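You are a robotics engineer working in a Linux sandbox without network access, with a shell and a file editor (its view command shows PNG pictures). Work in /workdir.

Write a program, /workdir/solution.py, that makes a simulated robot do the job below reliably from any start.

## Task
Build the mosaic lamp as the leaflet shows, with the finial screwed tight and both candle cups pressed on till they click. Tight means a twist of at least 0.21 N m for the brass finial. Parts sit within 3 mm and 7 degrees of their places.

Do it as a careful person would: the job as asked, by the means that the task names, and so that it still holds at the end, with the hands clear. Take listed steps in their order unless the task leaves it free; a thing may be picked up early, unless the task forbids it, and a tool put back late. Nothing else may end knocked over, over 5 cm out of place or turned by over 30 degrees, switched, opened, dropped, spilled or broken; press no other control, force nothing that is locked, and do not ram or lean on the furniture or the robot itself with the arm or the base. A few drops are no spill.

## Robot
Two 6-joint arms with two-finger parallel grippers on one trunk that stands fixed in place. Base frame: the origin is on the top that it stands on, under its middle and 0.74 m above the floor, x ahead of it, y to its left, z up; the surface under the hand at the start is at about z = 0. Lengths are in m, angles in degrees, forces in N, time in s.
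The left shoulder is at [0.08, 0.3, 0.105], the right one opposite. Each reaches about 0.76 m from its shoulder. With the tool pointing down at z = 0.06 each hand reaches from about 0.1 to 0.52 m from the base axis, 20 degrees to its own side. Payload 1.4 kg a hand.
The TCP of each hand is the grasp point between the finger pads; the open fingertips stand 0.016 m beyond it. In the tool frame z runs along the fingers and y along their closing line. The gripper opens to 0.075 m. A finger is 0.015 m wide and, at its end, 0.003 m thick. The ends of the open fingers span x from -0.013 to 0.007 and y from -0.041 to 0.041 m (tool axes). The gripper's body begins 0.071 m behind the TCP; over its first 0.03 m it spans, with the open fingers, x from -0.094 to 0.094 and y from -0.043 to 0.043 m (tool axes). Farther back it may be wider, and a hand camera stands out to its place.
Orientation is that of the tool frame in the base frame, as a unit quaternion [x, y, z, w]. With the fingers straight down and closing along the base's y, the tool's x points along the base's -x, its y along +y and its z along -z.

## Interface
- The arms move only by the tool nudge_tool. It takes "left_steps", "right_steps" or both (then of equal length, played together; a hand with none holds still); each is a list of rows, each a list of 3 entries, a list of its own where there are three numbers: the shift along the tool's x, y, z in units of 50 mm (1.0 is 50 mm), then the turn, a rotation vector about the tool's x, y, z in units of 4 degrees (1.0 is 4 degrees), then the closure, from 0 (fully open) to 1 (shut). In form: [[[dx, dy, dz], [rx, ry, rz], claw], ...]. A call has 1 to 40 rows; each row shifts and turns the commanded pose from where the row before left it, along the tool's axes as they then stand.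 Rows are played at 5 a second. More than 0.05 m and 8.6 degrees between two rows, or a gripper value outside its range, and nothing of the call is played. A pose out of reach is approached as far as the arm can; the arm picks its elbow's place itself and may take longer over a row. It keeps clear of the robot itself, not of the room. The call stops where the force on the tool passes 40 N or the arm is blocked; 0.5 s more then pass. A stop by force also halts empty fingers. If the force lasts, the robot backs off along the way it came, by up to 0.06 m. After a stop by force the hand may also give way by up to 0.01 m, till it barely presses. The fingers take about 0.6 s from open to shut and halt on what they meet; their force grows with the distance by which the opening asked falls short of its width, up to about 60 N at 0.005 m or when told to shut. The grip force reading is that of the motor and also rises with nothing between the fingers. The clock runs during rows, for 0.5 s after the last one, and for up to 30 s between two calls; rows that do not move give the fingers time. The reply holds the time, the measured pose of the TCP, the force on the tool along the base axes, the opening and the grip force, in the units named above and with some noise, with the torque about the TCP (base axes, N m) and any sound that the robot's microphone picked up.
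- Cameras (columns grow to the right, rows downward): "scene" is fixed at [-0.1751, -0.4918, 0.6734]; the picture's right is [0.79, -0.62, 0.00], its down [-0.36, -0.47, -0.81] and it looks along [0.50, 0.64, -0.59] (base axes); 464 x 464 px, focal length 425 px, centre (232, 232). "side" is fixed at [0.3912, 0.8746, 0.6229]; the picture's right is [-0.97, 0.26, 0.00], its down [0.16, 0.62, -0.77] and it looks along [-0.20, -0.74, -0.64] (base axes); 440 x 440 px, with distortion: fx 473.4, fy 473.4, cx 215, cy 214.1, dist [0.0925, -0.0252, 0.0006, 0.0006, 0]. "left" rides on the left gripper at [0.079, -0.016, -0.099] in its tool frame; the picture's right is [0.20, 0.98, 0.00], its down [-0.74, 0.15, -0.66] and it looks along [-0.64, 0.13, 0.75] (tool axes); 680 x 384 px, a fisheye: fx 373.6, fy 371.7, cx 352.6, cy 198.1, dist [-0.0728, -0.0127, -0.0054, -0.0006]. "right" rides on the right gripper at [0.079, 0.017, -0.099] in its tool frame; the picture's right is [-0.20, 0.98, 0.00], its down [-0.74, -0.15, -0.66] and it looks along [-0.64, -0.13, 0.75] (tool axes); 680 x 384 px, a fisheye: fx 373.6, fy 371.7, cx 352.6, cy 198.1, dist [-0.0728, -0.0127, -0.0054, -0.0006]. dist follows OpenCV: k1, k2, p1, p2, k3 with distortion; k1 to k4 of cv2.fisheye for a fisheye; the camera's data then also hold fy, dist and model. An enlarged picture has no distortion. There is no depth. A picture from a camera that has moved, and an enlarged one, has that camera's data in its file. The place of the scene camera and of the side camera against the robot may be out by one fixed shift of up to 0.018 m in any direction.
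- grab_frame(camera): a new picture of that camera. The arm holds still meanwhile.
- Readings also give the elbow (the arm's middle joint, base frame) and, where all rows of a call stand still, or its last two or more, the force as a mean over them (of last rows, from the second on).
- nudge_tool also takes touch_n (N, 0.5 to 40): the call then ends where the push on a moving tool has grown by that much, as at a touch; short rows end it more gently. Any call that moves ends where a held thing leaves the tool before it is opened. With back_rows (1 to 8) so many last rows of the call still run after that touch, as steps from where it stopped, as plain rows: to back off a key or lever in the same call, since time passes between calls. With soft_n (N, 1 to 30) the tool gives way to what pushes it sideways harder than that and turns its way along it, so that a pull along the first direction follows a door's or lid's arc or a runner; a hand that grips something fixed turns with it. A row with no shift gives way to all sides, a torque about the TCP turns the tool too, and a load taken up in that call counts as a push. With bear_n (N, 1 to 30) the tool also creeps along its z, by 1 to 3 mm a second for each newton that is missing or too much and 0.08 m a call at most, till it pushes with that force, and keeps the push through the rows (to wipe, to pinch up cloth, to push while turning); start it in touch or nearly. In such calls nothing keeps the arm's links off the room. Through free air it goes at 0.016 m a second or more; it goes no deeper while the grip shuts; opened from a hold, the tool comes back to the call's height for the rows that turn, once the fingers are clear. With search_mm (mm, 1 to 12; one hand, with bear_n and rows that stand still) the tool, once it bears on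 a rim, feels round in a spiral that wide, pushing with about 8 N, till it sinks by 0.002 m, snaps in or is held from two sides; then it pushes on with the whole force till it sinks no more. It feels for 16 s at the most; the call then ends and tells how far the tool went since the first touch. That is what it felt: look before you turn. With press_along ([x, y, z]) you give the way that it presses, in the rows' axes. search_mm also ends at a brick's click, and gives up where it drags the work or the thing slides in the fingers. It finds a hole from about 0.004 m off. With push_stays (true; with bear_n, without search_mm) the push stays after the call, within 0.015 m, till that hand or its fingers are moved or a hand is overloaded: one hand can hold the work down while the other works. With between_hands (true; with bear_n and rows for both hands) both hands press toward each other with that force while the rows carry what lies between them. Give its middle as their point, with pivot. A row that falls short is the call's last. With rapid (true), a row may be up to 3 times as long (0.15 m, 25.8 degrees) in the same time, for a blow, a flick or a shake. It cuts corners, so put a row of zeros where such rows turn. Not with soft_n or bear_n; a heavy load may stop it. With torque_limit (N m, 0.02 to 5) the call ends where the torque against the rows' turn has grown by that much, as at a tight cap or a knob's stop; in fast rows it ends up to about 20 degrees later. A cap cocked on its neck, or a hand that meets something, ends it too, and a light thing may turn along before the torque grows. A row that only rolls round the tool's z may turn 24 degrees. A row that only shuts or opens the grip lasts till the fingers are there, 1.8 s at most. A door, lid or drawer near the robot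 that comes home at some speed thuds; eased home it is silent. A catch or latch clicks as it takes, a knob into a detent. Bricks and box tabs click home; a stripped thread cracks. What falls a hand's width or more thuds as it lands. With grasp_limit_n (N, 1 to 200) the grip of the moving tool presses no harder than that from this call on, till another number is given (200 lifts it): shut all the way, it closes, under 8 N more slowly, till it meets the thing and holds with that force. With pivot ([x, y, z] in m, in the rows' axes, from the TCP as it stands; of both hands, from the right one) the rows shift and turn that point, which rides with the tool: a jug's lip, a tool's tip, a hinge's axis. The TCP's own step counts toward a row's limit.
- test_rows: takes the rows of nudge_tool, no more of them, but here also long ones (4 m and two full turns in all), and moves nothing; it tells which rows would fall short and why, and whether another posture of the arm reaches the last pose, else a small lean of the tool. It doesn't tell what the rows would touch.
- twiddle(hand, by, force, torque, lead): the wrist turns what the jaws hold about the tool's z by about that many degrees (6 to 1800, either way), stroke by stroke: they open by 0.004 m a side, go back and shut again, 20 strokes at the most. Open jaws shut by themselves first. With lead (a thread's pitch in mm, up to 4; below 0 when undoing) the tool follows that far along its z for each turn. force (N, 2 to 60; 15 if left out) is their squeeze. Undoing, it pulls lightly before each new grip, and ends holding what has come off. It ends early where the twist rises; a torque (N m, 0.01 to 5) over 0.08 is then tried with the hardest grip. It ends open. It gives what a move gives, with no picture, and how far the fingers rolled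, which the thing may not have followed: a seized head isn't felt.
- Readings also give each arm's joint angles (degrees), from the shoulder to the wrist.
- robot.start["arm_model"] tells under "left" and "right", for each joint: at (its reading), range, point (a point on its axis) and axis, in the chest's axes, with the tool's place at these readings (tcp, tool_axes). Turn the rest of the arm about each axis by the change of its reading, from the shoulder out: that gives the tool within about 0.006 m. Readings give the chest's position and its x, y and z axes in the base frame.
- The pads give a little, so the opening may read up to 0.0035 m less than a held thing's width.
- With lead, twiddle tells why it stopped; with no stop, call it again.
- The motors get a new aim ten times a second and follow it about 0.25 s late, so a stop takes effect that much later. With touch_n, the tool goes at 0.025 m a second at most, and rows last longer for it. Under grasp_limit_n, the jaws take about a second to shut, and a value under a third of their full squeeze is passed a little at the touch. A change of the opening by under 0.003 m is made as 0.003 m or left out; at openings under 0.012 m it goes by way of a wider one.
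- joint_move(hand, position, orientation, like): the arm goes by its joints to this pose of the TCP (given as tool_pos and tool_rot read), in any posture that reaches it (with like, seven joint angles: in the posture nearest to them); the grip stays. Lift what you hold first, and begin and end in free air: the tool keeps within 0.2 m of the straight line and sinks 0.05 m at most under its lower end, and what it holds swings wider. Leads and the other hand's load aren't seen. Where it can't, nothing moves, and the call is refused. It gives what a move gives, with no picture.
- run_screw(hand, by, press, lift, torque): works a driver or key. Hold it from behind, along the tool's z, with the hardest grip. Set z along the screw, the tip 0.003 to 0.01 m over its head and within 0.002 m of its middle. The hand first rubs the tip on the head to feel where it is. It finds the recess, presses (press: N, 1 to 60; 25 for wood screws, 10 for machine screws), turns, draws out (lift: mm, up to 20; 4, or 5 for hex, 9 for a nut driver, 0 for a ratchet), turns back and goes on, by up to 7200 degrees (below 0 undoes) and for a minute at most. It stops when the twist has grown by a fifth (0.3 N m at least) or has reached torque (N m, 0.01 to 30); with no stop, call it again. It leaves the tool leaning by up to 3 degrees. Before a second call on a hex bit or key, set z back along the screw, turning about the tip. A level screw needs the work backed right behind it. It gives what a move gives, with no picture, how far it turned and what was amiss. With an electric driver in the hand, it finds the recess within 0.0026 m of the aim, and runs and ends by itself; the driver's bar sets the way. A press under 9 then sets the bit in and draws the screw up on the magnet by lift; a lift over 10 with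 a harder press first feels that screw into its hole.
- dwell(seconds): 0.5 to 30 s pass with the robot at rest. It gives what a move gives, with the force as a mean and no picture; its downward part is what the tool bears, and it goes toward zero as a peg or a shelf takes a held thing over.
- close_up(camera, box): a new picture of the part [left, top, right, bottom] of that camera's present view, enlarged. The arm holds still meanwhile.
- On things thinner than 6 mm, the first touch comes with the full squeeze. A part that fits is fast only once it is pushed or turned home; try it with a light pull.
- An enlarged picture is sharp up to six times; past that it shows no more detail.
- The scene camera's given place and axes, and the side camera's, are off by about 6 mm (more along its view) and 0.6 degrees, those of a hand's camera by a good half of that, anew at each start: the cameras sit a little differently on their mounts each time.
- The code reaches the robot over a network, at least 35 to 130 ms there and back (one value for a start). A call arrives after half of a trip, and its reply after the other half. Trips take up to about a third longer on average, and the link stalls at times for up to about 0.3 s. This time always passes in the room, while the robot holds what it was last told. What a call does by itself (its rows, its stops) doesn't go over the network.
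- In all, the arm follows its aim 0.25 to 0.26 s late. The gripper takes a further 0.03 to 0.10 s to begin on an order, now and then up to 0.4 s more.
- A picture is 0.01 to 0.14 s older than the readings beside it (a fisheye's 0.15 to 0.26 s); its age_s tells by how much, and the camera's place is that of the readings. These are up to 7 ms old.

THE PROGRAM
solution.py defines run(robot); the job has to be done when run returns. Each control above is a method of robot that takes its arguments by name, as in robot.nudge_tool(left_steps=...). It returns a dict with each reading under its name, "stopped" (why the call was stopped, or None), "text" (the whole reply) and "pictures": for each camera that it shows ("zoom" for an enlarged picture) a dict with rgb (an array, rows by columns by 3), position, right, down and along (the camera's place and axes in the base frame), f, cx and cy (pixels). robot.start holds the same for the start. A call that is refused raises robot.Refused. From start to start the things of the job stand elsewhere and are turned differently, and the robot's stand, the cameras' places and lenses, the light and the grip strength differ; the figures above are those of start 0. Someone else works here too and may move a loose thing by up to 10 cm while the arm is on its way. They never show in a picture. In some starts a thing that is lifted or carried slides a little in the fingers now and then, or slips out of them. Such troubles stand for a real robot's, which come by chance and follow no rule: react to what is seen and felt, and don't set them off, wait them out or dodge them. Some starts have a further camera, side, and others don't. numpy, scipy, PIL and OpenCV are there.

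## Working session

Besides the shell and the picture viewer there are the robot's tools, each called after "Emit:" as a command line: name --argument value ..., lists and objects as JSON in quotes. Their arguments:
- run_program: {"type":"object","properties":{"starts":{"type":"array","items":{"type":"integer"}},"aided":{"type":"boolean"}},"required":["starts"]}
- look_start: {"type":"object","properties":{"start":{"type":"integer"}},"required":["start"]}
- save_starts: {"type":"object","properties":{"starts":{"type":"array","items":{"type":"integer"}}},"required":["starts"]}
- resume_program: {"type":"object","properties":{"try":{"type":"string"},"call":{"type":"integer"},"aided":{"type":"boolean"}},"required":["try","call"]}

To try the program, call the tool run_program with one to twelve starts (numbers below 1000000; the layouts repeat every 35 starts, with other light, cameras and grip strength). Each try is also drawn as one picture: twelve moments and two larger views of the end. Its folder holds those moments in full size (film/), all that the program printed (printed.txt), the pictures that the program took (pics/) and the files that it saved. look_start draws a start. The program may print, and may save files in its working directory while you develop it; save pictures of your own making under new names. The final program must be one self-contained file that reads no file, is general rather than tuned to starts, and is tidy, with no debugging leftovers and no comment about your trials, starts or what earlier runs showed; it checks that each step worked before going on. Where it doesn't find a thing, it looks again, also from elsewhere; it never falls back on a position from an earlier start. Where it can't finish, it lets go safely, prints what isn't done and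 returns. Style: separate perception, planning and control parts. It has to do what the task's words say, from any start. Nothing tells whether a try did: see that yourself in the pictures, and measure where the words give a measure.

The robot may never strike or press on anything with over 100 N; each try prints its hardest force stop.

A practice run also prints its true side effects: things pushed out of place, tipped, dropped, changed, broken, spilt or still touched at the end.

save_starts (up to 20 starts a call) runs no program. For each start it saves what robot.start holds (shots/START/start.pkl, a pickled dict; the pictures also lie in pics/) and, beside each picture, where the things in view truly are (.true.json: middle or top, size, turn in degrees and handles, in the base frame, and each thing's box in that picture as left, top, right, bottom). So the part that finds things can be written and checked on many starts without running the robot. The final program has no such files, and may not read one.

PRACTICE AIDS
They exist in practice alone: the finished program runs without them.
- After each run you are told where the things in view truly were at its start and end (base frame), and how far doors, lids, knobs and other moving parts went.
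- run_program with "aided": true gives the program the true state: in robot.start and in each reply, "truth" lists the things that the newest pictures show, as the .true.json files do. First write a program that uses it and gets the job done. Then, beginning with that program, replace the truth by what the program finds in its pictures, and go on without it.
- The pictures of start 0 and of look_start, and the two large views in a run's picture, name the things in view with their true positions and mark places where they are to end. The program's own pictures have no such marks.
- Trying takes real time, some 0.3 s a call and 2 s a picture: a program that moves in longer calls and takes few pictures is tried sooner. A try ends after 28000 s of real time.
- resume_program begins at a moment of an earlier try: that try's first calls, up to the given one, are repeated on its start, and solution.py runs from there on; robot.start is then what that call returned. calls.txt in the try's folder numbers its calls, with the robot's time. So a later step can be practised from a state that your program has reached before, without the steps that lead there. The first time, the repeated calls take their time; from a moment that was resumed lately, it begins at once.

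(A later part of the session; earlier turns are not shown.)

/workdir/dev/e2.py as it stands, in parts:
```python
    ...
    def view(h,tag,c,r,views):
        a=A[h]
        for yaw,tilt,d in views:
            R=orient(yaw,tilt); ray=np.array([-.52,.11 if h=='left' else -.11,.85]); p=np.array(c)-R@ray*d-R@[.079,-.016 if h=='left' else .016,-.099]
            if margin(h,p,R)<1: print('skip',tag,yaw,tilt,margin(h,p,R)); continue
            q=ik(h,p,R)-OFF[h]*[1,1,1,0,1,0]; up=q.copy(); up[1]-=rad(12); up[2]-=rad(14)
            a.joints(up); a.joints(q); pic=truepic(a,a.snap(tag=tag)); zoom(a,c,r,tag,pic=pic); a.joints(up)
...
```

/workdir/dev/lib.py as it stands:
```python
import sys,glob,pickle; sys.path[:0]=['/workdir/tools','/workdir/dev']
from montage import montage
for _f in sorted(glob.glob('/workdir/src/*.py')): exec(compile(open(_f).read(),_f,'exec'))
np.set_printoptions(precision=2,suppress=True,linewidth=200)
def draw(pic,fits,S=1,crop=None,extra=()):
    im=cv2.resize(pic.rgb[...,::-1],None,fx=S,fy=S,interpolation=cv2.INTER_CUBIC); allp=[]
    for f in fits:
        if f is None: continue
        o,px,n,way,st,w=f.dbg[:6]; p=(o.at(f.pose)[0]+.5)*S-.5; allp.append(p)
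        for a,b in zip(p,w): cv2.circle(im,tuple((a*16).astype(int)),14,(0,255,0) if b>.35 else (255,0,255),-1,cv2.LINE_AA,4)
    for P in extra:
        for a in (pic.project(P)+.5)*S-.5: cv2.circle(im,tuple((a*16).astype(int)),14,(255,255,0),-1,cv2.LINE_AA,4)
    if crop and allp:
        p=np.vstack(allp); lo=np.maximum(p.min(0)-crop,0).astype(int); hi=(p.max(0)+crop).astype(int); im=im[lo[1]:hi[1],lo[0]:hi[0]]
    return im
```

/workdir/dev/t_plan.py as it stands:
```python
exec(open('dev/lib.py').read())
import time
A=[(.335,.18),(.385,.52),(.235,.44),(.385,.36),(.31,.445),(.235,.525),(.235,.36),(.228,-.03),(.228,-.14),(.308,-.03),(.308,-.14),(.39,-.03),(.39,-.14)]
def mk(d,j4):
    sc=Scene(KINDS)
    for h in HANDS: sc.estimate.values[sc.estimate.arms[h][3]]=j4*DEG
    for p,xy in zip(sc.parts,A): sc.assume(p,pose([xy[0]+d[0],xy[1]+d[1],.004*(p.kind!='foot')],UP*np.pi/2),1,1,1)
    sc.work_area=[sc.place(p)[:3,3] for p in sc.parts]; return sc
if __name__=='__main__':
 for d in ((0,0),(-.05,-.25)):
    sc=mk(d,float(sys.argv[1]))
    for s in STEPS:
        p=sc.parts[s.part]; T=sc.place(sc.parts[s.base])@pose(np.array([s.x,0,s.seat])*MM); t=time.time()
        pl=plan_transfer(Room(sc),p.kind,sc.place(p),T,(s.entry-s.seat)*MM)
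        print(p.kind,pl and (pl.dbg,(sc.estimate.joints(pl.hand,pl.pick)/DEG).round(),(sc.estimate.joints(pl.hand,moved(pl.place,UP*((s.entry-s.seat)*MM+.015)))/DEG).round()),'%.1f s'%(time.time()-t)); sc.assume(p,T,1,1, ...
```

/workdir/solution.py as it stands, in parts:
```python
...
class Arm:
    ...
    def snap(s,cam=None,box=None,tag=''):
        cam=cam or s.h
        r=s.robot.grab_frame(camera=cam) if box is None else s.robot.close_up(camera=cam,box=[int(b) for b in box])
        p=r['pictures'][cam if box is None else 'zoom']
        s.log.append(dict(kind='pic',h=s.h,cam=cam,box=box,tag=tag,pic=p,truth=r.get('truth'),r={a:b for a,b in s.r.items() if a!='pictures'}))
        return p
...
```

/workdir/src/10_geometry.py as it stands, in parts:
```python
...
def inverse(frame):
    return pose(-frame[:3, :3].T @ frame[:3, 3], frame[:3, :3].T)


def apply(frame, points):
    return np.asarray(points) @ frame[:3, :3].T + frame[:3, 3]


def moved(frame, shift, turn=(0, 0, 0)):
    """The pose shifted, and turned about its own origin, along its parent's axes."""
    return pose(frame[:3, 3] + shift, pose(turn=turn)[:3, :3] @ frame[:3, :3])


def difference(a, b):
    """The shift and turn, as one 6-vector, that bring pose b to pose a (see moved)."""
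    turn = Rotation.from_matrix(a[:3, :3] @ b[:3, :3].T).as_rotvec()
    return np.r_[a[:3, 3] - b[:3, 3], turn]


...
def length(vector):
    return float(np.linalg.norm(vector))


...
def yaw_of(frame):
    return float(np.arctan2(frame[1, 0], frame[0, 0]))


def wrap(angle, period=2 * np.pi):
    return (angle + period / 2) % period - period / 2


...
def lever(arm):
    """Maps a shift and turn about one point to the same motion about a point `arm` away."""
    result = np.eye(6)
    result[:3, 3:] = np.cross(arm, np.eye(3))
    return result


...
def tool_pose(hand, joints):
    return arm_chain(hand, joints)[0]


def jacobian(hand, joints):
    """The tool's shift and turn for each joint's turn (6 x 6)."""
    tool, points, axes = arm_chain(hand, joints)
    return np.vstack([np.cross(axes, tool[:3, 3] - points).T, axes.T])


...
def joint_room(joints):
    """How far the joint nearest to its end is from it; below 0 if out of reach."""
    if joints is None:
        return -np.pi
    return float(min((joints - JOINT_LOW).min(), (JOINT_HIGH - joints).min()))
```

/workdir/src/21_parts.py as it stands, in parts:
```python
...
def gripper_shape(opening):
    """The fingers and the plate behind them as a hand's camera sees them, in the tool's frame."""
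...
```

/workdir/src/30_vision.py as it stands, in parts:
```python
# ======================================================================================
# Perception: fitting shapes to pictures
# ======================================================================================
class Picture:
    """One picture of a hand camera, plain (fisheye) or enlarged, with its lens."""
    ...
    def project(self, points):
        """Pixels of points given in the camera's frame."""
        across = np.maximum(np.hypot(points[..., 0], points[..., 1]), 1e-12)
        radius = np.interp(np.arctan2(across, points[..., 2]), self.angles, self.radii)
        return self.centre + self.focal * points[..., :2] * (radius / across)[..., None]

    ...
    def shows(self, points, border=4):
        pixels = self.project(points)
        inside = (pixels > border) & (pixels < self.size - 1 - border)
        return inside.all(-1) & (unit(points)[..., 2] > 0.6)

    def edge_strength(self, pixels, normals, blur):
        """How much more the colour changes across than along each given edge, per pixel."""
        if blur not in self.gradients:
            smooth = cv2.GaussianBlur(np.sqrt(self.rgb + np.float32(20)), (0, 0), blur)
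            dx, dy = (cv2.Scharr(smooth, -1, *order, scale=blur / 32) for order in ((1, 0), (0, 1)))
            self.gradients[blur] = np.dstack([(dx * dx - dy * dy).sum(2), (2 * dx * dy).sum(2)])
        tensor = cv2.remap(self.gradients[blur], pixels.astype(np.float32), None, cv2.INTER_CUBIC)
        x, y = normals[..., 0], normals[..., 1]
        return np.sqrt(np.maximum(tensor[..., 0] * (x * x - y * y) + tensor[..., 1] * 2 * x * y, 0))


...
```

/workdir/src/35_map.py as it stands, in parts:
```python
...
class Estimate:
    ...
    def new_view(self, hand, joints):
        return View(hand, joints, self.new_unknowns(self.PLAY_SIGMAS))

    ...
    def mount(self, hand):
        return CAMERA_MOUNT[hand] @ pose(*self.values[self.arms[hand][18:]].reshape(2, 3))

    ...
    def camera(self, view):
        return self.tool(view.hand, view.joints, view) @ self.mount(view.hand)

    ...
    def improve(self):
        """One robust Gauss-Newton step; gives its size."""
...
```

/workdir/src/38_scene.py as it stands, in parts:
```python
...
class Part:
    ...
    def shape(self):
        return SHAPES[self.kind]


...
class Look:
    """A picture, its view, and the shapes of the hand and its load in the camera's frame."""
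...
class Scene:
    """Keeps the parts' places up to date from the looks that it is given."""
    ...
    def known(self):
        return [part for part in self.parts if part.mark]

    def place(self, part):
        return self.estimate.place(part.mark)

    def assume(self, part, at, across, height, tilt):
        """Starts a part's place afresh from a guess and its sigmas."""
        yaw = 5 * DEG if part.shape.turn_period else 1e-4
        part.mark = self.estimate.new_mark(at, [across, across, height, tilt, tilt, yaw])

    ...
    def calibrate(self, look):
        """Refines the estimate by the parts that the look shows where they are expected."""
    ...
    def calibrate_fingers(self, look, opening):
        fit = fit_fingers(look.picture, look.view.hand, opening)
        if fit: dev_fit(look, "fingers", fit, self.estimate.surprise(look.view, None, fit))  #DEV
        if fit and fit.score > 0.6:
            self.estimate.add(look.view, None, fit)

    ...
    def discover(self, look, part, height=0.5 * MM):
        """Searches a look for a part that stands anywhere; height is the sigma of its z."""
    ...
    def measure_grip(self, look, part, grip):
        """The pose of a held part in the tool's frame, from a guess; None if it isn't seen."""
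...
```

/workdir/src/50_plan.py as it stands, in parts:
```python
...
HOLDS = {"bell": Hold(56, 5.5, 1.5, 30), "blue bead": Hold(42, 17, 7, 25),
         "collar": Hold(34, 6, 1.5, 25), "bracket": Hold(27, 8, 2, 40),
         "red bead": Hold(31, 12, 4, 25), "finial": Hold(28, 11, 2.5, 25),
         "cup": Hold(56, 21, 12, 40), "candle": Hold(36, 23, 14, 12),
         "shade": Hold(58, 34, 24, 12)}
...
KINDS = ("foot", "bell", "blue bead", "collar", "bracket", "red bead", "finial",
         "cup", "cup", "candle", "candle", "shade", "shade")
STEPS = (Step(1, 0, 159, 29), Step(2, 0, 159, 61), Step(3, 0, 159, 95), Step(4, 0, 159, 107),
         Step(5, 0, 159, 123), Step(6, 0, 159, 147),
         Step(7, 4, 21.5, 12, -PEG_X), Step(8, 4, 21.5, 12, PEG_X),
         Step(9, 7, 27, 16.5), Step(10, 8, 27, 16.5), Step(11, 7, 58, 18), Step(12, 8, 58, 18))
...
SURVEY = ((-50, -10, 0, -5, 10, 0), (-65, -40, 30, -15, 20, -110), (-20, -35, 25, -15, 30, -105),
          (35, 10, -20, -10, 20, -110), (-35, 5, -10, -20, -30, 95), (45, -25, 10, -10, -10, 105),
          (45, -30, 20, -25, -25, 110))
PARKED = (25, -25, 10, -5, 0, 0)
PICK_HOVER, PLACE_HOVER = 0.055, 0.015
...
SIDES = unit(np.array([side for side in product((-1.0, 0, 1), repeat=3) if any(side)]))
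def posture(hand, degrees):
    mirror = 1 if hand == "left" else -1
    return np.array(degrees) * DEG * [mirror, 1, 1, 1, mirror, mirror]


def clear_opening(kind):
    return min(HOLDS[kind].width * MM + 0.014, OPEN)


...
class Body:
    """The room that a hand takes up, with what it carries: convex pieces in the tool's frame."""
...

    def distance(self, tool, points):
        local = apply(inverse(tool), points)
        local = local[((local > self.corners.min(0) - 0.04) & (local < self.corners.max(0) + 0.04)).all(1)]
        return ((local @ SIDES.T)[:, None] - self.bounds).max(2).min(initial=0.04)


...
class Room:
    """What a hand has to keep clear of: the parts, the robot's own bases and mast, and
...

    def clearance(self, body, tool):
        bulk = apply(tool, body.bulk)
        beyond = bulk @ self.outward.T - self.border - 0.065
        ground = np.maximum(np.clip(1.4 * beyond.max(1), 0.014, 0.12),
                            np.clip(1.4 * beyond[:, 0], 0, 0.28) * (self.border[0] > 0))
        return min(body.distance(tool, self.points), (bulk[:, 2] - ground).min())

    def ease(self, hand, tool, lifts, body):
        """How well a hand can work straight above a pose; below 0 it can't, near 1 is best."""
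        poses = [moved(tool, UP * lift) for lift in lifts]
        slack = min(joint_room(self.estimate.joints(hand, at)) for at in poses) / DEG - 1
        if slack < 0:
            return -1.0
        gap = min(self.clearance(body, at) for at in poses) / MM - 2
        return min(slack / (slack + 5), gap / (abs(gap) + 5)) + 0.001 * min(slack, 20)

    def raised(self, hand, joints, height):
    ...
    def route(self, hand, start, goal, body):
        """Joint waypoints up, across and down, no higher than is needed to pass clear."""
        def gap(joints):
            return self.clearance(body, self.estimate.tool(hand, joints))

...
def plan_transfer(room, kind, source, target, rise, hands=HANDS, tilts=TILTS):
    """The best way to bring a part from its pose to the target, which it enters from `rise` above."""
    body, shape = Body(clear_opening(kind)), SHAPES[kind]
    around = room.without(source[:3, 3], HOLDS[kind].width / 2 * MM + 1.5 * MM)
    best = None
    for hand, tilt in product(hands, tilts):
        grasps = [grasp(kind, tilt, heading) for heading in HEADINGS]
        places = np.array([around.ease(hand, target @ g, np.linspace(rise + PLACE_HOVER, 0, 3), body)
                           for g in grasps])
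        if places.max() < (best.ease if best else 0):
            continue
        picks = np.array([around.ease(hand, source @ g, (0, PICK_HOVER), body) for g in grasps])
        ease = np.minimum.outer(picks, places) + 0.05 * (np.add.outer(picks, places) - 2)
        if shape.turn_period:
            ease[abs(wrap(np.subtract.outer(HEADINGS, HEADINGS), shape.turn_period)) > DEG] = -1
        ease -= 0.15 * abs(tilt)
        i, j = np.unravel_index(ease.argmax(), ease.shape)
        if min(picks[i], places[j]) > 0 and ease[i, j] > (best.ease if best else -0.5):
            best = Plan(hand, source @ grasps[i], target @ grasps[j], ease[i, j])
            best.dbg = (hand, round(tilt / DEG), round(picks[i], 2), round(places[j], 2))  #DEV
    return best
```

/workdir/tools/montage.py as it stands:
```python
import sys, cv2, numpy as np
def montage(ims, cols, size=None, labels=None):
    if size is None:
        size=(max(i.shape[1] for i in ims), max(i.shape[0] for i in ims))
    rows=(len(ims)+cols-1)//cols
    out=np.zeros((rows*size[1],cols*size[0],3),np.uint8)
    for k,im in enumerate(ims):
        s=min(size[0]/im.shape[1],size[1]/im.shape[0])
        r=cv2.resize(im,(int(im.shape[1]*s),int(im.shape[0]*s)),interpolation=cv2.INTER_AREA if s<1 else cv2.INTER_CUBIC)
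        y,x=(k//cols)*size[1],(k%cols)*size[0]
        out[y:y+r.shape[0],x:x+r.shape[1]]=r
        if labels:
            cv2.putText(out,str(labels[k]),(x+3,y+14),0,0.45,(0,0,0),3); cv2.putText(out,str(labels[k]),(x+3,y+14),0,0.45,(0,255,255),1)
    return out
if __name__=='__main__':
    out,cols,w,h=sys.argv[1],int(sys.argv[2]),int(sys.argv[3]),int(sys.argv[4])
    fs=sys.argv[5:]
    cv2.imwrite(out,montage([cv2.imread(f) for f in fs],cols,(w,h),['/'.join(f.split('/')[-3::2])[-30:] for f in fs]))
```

```bash
cd /workdir && python3 - <<'EOF'
s=open('src/50_plan.py').read()
s=s.replace('''    def distance(self, tool, points):
        local''','''    def distances(self, tool, points):
        """How far the fingertips, and all the rest, are from the nearest point."""
        local''').replace('''        return ((local @ SIDES.T)[:, None] - self.bounds).max(2).min(initial=0.04)
''','''        gaps = ((local @ SIDES.T)[:, None] - self.bounds).max(2).min(0, initial=0.04)
        return gaps[:4].min(), gaps[4:].min()
''').replace('''    def clearance(self, body, tool):
''','''    def clearances(self, body, tool):
''').replace('''        return min(body.distance(tool, self.points), (bulk[:, 2] - ground).min())
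''','''        tips, rest = body.distances(tool, self.points)
        return tips, min(rest, (bulk[:, 2] - ground).min())
''').replace('''        gap = min(self.clearance(body, at) for at in poses) / MM - 2
        return min(slack / (slack + 5), gap / (abs(gap) + 5)) + 0.001 * min(slack, 20)
''','''        tips, rest = np.min([self.clearances(body, at) for at in poses], axis=0) / MM - (0.5, 2)
        if min(tips, rest) < 0:
            return -1.0
        return slack / (slack + 2) * tips / (tips + 1) * rest / (rest + 2)
''').replace("return self.clearance(body, self.estimate.tool(hand, joints))","return min(self.clearances(body, self.estimate.tool(hand, joints)))")
s=s.replace('''        ease = np.minimum.outer(picks, places) + 0.05 * (np.add.outer(picks, places) - 2)
''','''        ease = np.outer(picks.clip(0), places.clip(0)) * (1 - 0.5 * (tilt - 10 * DEG) ** 2)
''').replace("> DEG] = -1\n        ease -= 0.15 * abs(tilt)\n","> DEG] = 0\n").replace("if min(picks[i], places[j]) > 0 and ease[i, j] > (best.ease if best else -0.5):","if ease[i, j] > (best.ease if best else 0):")
open('src/50_plan.py','w').write(s)
EOF
cat > src/60_control.py <<'EOF'
# ======================================================================================
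# Control: one arm
# ======================================================================================

class Trouble(Exception):
    """Something did not go as planned."""


class Arm:
    """Moves one arm by true poses.  `pose` is that of the held part, or else of the tool."""
    FRICTION_LAG = np.array([0.15, 0.2, 0.2, 0.12, 0.22, 0.2]) * DEG
    STIFFNESS = np.array([80.0, 80, 80, 10, 10, 10])

    def __init__(self, robot, hand, estimate, reply):
        self.robot, self.hand, self.estimate = robot, hand, estimate
        self.lens = Picture(robot.start["pictures"][hand])
        self.heard = ""
        self.note(reply)
        self.command, self.aim = tool_pose(hand, self.joints), self.joints
        self.trim, self.trend = np.zeros(6), np.zeros(6)
        self.closure = 0.0
        self.part, self.grip, self.view = None, np.eye(4), None

    def note(self, reply):
        """Takes in a reply's readings; the tool's pose refines the coarser joint angles."""
        read = {key[len(self.hand) + 1:]: value for key, value in reply.items()
                if key.startswith(self.hand + "_")}
        signs = [-1, 1, 1, 1, 1, 1] if self.hand == "left" else [1, 1, 1, 1, -1, -1]
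        joints = (np.delete(read["joint angles"], 2) - [0, 0, 90, 90, 90, 0]) * signs * DEG
        tool = pose(read["tool_pos"], Rotation.from_quat(read["tool_rot"]).as_matrix())
        weights = np.array([5, 5, 5, 0.7, 0.7, 0.7])
        self.joints = joints + np.linalg.lstsq(
            np.vstack([weights[:, None] * jacobian(self.hand, joints), np.eye(6)]),
            np.r_[weights * difference(tool, tool_pose(self.hand, joints)), np.zeros(6)])[0]
        self.opening = read["opening"]
        self.force, self.moment = np.array(read["contact_force"]), np.array(read["moment"])
        self.heard += reply["text"]

    @property
    def tool(self):
        return self.estimate.tool(self.hand, self.joints, self.view)

    @property
    def pose(self):
        return self.tool @ self.grip

    def joints_at(self, goal):
        joints = self.estimate.joints(self.hand, goal @ inverse(self.grip), self.view)
        if joint_room(joints) < -1.5 * DEG:
            raise Trouble(f"a pose is out of the {self.hand} arm's reach")
        return joints

    def play(self, path, pushes=None, **options):
        """Sends a row for each set of joint angles, allowing for friction and for the push
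        (force and torque at `pose`) that each row is to exert.  Tells whether all rows ran."""
        commands = []
        for joints, push in zip(path, np.zeros((len(path), 6)) if pushes is None else pushes):
            self.trend = np.clip(self.trend + (joints - self.aim) / (0.2 * DEG), -1, 1)
            self.aim = joints
            reach = lever(tool_pose(self.hand, joints)[:3, :3] @ self.grip[:3, 3])
            strain = push @ reach @ jacobian(self.hand, joints) / self.STIFFNESS
            joints = joints + self.trim + self.FRICTION_LAG * self.trend + strain
            commands.append(tool_pose(self.hand, np.clip(joints, JOINT_LOW, JOINT_HIGH)))
        for first in range(0, len(commands), 40):
            poses = [self.command] + commands[first:first + 40]
            steps = [difference(inverse(a) @ b, np.eye(4)) for a, b in zip(poses, poses[1:])]
            rows = [[(step[:3] / 0.05).tolist(), (step[3:] / (4 * DEG)).tolist(), self.closure]
                    for step in steps]
            reply = self.robot.nudge_tool(**{self.hand + "_steps": rows}, **options)
            self.note(reply)
            self.command = poses[-1]
            dev_move(self, reply)  #DEV
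            if reply["stopped"] or "out of reach" in reply["text"]:
                self.command, self.aim = tool_pose(self.hand, self.joints), self.joints
                return False
        return True

    def follow(self, waypoints, stride):
        """Goes through joint waypoints by up to `stride` a row, starting and ending gently."""
        dense = np.vstack([np.linspace(a, b, 20) for a, b in zip([self.aim] + waypoints, waypoints)])
        tools = [tool_pose(self.hand, joints) for joints in dense]
        steps = np.array([difference(a, b) for a, b in zip(tools, tools[:1] + tools)])
        rows = np.cumsum(np.maximum(np.linalg.norm(steps[:, :3], axis=1) / stride,
                                    np.linalg.norm(steps[:, 3:], axis=1) / (7.3 * DEG)))
        paces = np.r_[0.4, np.ones(max(int(np.ceil(rows[-1] - 1.1)), 0)), 0.5, 0.2]
        marks = np.cumsum(paces) / paces.sum() * rows[-1]
        if not self.play(np.array([np.interp(marks, rows, angles) for angles in dense.T]).T):
            raise Trouble(f"the {self.hand} arm was stopped on its way")

    def glide(self, goal, stride=0.012):
        """Goes straight to a pose."""
        start = self.estimate.tool(self.hand, self.aim, self.view) @ self.grip
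        way = difference(goal, start)
        self.follow([self.joints_at(moved(start, share * way[:3], share * way[3:]))
                     for share in np.linspace(0.1, 1, 10)], stride)

    def settle(self, goal, within=0.7 * MM, tries=5):
        """Trims the command in free air till the soft joints have truly brought it there."""
        for _ in range(tries):
            if length(difference(goal, self.pose) * [1, 1, 0.6, 0.03, 0.03, 0.02]) < within:
                break
            joints = self.joints_at(goal)
            self.trim = np.clip(self.trim + 0.65 * (joints - self.joints), -3 * DEG, 3 * DEG)
            self.play([joints])

    def rest(self):
        """Waits till the arm stands still."""
        for _ in range(4):
            before = self.joints
            self.play([self.aim])
            if abs(self.joints - before).max() < 0.12 * DEG:
                break

    def open(self, opening):
        self.closure, self.part, self.grip = 1 - opening / OPEN, None, np.eye(4)
        self.play([self.aim] * 2)

    def shut(self, force):
        self.closure = 1.0
        self.play([self.aim] * 3, grasp_limit_n=force)

    def look(self, points=None):
        """Takes a picture; given points in the room, an enlarged one of them where that helps."""
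        self.rest()
        self.view = self.estimate.new_view(self.hand, self.joints)
        box = None if points is None else self.lens.box_round(
            apply(inverse(self.estimate.camera(self.view)), points))
        if box:
            data = self.robot.close_up(camera=self.hand, box=box)["pictures"]["zoom"]
        else:
            data = self.robot.grab_frame(camera=self.hand)["pictures"][self.hand]
        tool = inverse(self.estimate.mount(self.hand))
        shapes = [(gripper_shape(self.opening), tool)]
        if self.part:
            shapes.append((self.part.shape, tool @ self.grip))
        return Look(Picture(data), self.view, shapes)


EOF
python3 - <<'EOF'
s=open('/workdir/src/30_vision.py').read()
s=s.replace('''    def edge_strength(''','''    def box_round(self, points):
        """A square round those of the points that are in view; None if it takes up the view."""
        pixels = self.project(points[self.shows(points, -10)])
        side = max(np.ptp(pixels, axis=0).max() + 40, 140) if len(pixels) else np.inf
        if side > self.size.min():
            return None
        corner = np.clip((pixels.min(0) + pixels.max(0) - side) / 2, 0, self.size - side)
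        return [int(value) for value in (*corner, *(corner.astype(int) + side))]

    def edge_strength(''')
open('/workdir/src/30_vision.py','w').write(s)
EOF
cat > src/80_job.py <<'EOF'
# ======================================================================================
# The job
# ======================================================================================

class Job:
    def __init__(self, robot):
        self.scene = Scene(KINDS)
        reply = robot.dwell(seconds=1.0)
        self.arms = {hand: Arm(robot, hand, self.scene.estimate, reply) for hand in HANDS}

    # ---- getting about ----

    def go(self, arm, joints):
        """Brings an arm to a posture over whatever is in the way, the other arm parked."""
        for other in self.arms.values():
            if other is not arm:
                self.park(other)
        self.travel(arm, joints)

    def travel(self, arm, joints):
        load = apply(arm.grip, arm.part.shape.hull) if arm.part else None
        arm.view, arm.trim = None, arm.trim / 2
        arm.follow(Room(self.scene).route(arm.hand, arm.aim, joints, Body(arm.opening, load)),
                   0.025 if arm.part else 0.04)

    def park(self, arm):
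        if abs(arm.aim - posture(arm.hand, PARKED)).max() > 3 * DEG:
            self.travel(arm, posture(arm.hand, PARKED))

    def hover(self, arm, tool, height):
        joints = self.scene.estimate.joints(arm.hand, moved(tool, UP * height))
        if joint_room(joints) < -DEG:
            raise Trouble(f"a pose is out of the {arm.hand} arm's reach")
        self.go(arm, joints)

    # ---- finding the parts ----

    def survey(self):
        """Looks the table over with both hands, finding the parts and calibrating the arms."""
        scene, looks = self.scene, []
        for arm in self.arms.values():
            for number, degrees in enumerate(SURVEY):
                self.go(arm, posture(arm.hand, degrees))
                looks.append(arm.look())
                if number < 3:
                    scene.calibrate_fingers(looks[-1], arm.opening)
        for kinds in (set(KINDS) - {"finial"}, KINDS, ()):
            for look in looks:
                scene.calibrate(look)
                for part in scene.parts:
                    if part.kind in kinds and not part.mark:
                        scene.discover(look, part)
        scene.work_area = [scene.place(part)[:3, 3] for part in scene.known()]
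        dev_scene(self)  #DEV

    # ---- one step of the leaflet ----

    def target(self, step):
        """The upright pose in which a step's part is to rest."""
        base = self.scene.parts[step.base]
        at = self.scene.place(base)
        yaw = yaw_of(at)
        if base.kind == "foot":
            yaw = 90 * DEG + wrap(yaw, 90 * DEG)
        return pose(apply(at, np.array([step.x, 0, step.entry]) * MM)
                    - UP * (step.entry - step.seat) * MM, UP * yaw)

    def plan(self, step):
        part = self.scene.parts[step.part]
        plan = plan_transfer(Room(self.scene), part.kind, self.scene.place(part), self.target(step),
                             (step.entry - step.seat) * MM)
        if plan is None:
            raise Trouble(f"no hand can bring the {part.kind} to its place")
        dev_say("plan", part.kind, *plan.dbg)  #DEV
        return plan

    def pick(self, step):
        scene, part = self.scene, self.scene.parts[step.part]
        plan = self.plan(step)
        arm, expected = self.arms[plan.hand], scene.place(part)
        self.hover(arm, plan.pick, PICK_HOVER)
        look = arm.look(apply(expected, part.shape.hull))
        if not scene.follow(look, part, 4 * MM):
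            raise Trouble(f"the {part.kind} is not where it was")
        tool = moved(plan.pick, difference(scene.place(part), expected)[:3])
        arm.open(clear_opening(part.kind))
        arm.glide(moved(tool, UP * 6 * MM))
        arm.settle(moved(tool, UP * 6 * MM))
        arm.glide(tool, 3 * MM)
        grip = inverse(arm.tool) @ scene.place(part)
        arm.shut(HOLDS[part.kind].force)
        if abs(arm.opening - HOLDS[part.kind].width * MM + 1.5 * MM) > 4.5 * MM:
            raise Trouble(f"the fingers did not close on the {part.kind}")
        grip[1, 3] = 0
        arm.part, arm.grip, part.mark = part, grip, None
        arm.glide(moved(arm.pose, UP * PICK_HOVER))
        return arm, plan

    def line_up(self, arm, step):
        """Looks at the held part and its base; gives the pose in which it is to rest."""
        scene, part, base = self.scene, arm.part, self.scene.parts[step.base]
        look = arm.look(np.vstack([apply(arm.pose, part.shape.solids[0].hull),
                                   apply(self.target(step), part.shape.solids[0].hull)]))
        grip = scene.measure_grip(look, part, arm.grip)
        if grip is None:
            raise Trouble(f"the {part.kind} does not sit in the fingers as it should")
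        dev_say("grip", difference(grip, arm.grip) * DEV_UNITS, "opening", arm.opening)  #DEV
        arm.grip = grip
        scene.follow(look, base, MM)
        target = self.target(step)
        return pose(target[:3, 3], UP * (yaw_of(arm.pose) + wrap(
            yaw_of(target) - yaw_of(arm.pose), part.shape.turn_period or 1e-9)))

    def lower(self, arm, target, goal):
        """Slides the held part down to `goal` above its seat, feeling round where it catches."""
        def height():
            return arm.pose[2, 3] - target[2, 3]

        stroke, catches = 8 * MM, 0
        while height() > goal + 1.2 * MM:
            aim = max(height() - stroke, goal - 1.5 * MM)
            arm.glide(moved(target, UP * aim), stroke / 3)
            dev_say("lower", aim / MM, difference(arm.pose, target) * DEV_UNITS, arm.force)  #DEV
            stroke = 14 * MM
            while height() > max(aim + 3 * MM, goal + 1.2 * MM):
                catches, before = catches + 1, height()
                if catches > 4:
                    return False
                self.feel_round(arm, moved(target, UP * (before - 4 * MM)), catches * 1.2 * MM)
                dev_say("felt", difference(arm.pose, target) * DEV_UNITS, arm.force)  #DEV
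                stroke = 8 * MM
                if height() < before - 2 * MM:
                    break
        return True

    def feel_round(self, arm, middle, radius):
        shares = np.linspace(0, 1, 25)[1:]
        swing = 5 * DEG if arm.part.shape.turn_period else 0
        arm.play([arm.joints_at(moved(
            middle, radius * np.sin(np.pi * s) ** 0.5 * np.array([np.cos(19 * s), np.sin(19 * s), 0]),
            UP * swing * np.sin(2 * np.pi * s))) for s in shares])

    def let_go(self, arm, step, target):
        """Opens the fingers, draws back and checks that the part rests in its place."""
        scene, part = self.scene, arm.part
        rise = target[2, 3] + (step.entry - step.seat) * MM + PLACE_HOVER - arm.pose[2, 3]
        arm.open(clear_opening(part.kind))
        scene.assume(part, target, 1.5 * MM, 2 * MM, DEG)
        arm.glide(moved(arm.tool, UP * rise))
        arm.open(OPEN)
        look = arm.look(apply(target, part.shape.hull))
        seen = scene.follow(look, part, 2 * MM)
        scene.calibrate(look)
        dev_say("placed", seen, difference(scene.place(part), target) * DEV_UNITS)  #DEV

    def build(self, step):
        arm, plan = self.pick(step)
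        rise = (step.entry - step.seat) * MM
        self.hover(arm, plan.place, rise + PLACE_HOVER)
        target = self.line_up(arm, step)
        above = moved(target, UP * (rise + 3 * MM))
        arm.glide(above, 4 * MM)
        arm.settle(above)
        dev_say("above", difference(arm.pose, above) * DEV_UNITS)  #DEV
        if not self.lower(arm, target, 0):
            raise Trouble(f"the {arm.part.kind} does not go down")
        self.let_go(arm, step, target)


def run(robot):
    job = Job(robot)
    job.survey()
    for step in STEPS[:5]:
        dev_checkpoint(job, step)  #DEV
        job.build(step)
    dev_checkpoint(job, STEPS[5])  #DEV
EOF
cat > dev/shim.py <<'EOF'

# ---------------- dev shim ----------------
import pickle as _pk, io as _io, time as _time, traceback as _tb, zlib as _zl, base64 as _b64
DEV_UNITS=np.array([1e3,1e3,1e3,57.3,57.3,57.3]); _D=dict(calls=[],ev=[],n=0,t=0.,ck={},quiet=True)
np.set_printoptions(precision=1,suppress=True,linewidth=200)
def dev_say(*a):
    s=f"[{_D['n']} {_D['t']:.0f}s] "+' '.join(f'{x:.4g}' if isinstance(x,float) else str(x) for x in a); _D['ev'].append(('say',_D['n'],s))
    if not _D['quiet']: print(s)
def dev_fit(look,name,fit,sur):
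    o,px,n,way,st,w=fit.dbg[:6]
    _D['ev'].append(('fit',getattr(look.picture,'call',-1),name,fit.score,fit.seen,sur,o.at(fit.pose)[0].astype(np.float32),w.astype(np.float16),fit.pose))
    if _D.get('live'): del fit.dbg
def dev_move(arm,reply):
    _D['ev'].append(('move',_D['n'],arm.hand,dict(cmd=arm.command,aim=arm.aim,q=arm.joints,trim=arm.trim,tool=arm.tool,grip=arm.grip,goal=arm.estimate.tool(arm.hand,arm.aim,arm.view))))
def dev_scene(job):
    sc=job.scene; est=sc.estimate
    dev_say('scene',*[f"{p.kind}:{(sc.place(p)[:3,3]/MM) if p.mark else None}" for p in sc.parts],'yaws',*[yaw_of(sc.place(p))/DEG for p in sc.known() if p.shape.turn_period])
    for h in HANDS:
        x=est.values[est.arms[h]]; dev_say(h,'off',x[:6]/DEG,'base',x[12:15]/MM,x[15:18]/DEG,'mount',x[18:21]/MM)
class _P(_pk.Pickler):
    def persistent_id(s,o):
        if isinstance(o,type) and globals().get(o.__name__) is o and o.__module__==Job.__module__: return o.__name__
        if isinstance(o,_Log): return '_robot'
class _U(_pk.Unpickler):
    def persistent_load(s,n): return _D['robot'] if n=='_robot' else globals()[n]
def dev_checkpoint(job,step):
    f=_io.BytesIO()
    for a in job.arms.values(): a.lens.rgb=None; a.heard=''
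    est=job.scene.estimate; S=est.spread; est.spread=None; _P(f).dump(job); est.spread=S
    _D['ck'][STEPS.index(step)]=(_D['n'],f.getvalue()); dev_say('== step',STEPS.index(step),KINDS[step.part],'real %.0f'%(_time.time()-_D['t0']))
_Pi=Picture.__init__
def _pinit(s,data): _Pi(s,data); s.call=_D['n']
Picture.__init__=_pinit
_KNOWN=('time','left','right','chest')
class _Log:
    def __init__(s,r): s._r=r; s.start=r.start; s.Refused=r.Refused; _D['calls'].append((_D['n'],'start',{},s._slim(r.start)))
    def _slim(s,r): return {k:({c:{a:b for a,b in p.items() if a!='rgb'} for c,p in v.items()} if k=='pictures' else v) for k,v in r.items()}
    def __getattr__(s,name):
        def call(**k):
            _D['n']+=1
            try: r=getattr(s._r,name)(**k)
            except s.Refused as e: _D['calls'].append((_D['n'],name,k,{'refused':str(e)})); dev_say('REFUSED',name,str(e)); raise
            _D['calls'].append((_D['n'],name,k,s._slim(r))); _D['t']=r.get('time',_D['t'])
            odd=[l for l in r['text'].split('\n') if l and not l.startswith(_KNOWN)]
            if odd and name not in('grab_frame','close_up'): dev_say('TEXT',' | '.join(odd)[:260])
            return r
        return call
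_run=run
def run(robot):
    _D['t0']=_time.time(); _D['live']=True
    if _CK: _D['n']=_CK[1]
    _D['robot']=R=_Log(robot)
    try:
        if _CK:
            job=_U(_io.BytesIO(_zl.decompress(_b64.b64decode(_CK[2])))).load(); job.scene.estimate.improve(); dev_resume(job,_CK[0])
        else: _run(R)
    except Exception: dev_say('EXC',_tb.format_exc()[-700:])
    _pk.dump({k:_D[k] for k in('calls','ev','ck')},open('log.pkl','wb')); S=[e[2] for e in _D['ev'] if e[0]=='say']; open('say.txt','w').write('\n'.join(S)+'\n'); print(S[-1][-300:],'| real %.0f s'%(_time.time()-_D['t0']))
EOF
cat > tools/build.py <<'EOF'
"""build.py final | dev [extra.py] | resume RUN STEP extra.py"""
import sys,glob,pickle,zlib,base64
src=''.join(open(f).read() for f in sorted(glob.glob('/workdir/src/*.py'))); a=sys.argv[1:]
if a[0]=='final':
    out=''.join(l for l in src.splitlines(True) if '#DEV' not in l)
else:
    ck=None; extra=a[1:]
    if a[0]=='resume':
        n,b=pickle.load(open(f'/workdir/runs/{a[1]}/log.pkl','rb'))['ck'][int(a[2])]; ck=(int(a[2]),n,base64.b64encode(zlib.compress(b))); extra=a[3:]; print('resume at call',n)
    out=src+''.join(open(f).read() for f in extra)+f'\n_CK={ck!r}\n'+open('/workdir/dev/shim.py').read()
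compile(out,'solution.py','exec'); open('/workdir/solution.py','w').write(out); print(len(out.splitlines()),'lines')
EOF
cat >> dev/lib.py <<'EOF'
_CK=None; exec(open('/workdir/dev/shim.py').read()); np.set_printoptions(precision=2)
EOF
python3 dev/t_plan.py 0 | sed 's/np.float64//g;s/array//g' | cut -c1-60 | paste - - ; python3 tools/build.py dev
```

```text
bell (('left', -25, (0.7), (0.46)), ([ 17.,  25.,  16., -44.	blue bead (('left', -25, (0.74), (0.65)), ([  9.,  -8.,  53.
collar (('left', 25, (0.88), (0.74)), ([  8.,   4.,  35., -6	bracket (('left', 25, (0.78), (0.58)), ([ 23.,   4.,  33., -
red bead (('left', 25, (0.88), (0.73)), ([ 47.,  -4.,  41., 	finial (('left', 25, (0.86), (0.77)), ([ 10., -25.,  57., -4
cup (('left', 25, (0.84), (0.83)), ([-63.,  11.,  25., -61.,	cup (('left', 30, (0.84), (0.82)), ([-69.,  27.,   3., -62.,
candle (('left', 30, (0.88), (0.68)), ([-58.,  20.,  12., -5	candle (('left', 30, (0.86), (0.69)), ([-65.,  40., -18., -4
shade (('left', 30, (0.87), (0.79)), ([-48.,  28.,  -0., -55	shade (('left', 30, (0.87), (0.79)), ([-53.,  46., -30., -47
bell (('left', -25, (0.68), (0.45)), ([-29.,  15.,  30., -36	blue bead (('left', -30, (0.7), (0.68)), ([  4., -17.,  63.,
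collar (('right', 25, (0.86), (0.74)), ([ 58.,  38., -14., -	bracket (('right', 30, (0.8), (0.67)), ([ 66.,  43., -21., -
red bead (('left', 25, (0.62), (0.71)), ([-27., -30.,  59., 	finial (('right', 25, (0.88), (0.77)), ([ 73.,  23.,  10., -
cup (('right', -15, (0.62), (0.73)), ([ 34., -12.,  51., -27	cup (('right', 20, (0.74), (0.81)), ([-31., -33.,  58., -36.
candle (('right', 25, (0.82), (0.66)), ([ 12., -26.,  55., -	candle (('right', 25, (0.86), (0.66)), ([-30., -21.,  52., -
shade (('right', 30, (0.86), (0.78)), ([  9., -12.,  45., -6	shade (('right', 30, (0.89), (0.79)), ([-12.,  -7.,  41., -5
1484 lines
```

```bash
cd /workdir && wc -l src/*.py dev/shim.py
```

```text
   25 src/00_head.py
  134 src/10_geometry.py
  139 src/20_shapes.py
   68 src/21_parts.py
  168 src/30_vision.py
   65 src/31_search.py
  148 src/35_map.py
  149 src/38_scene.py
  214 src/50_plan.py
  138 src/60_control.py
  176 src/80_job.py
   58 dev/shim.py
 1482 total
```

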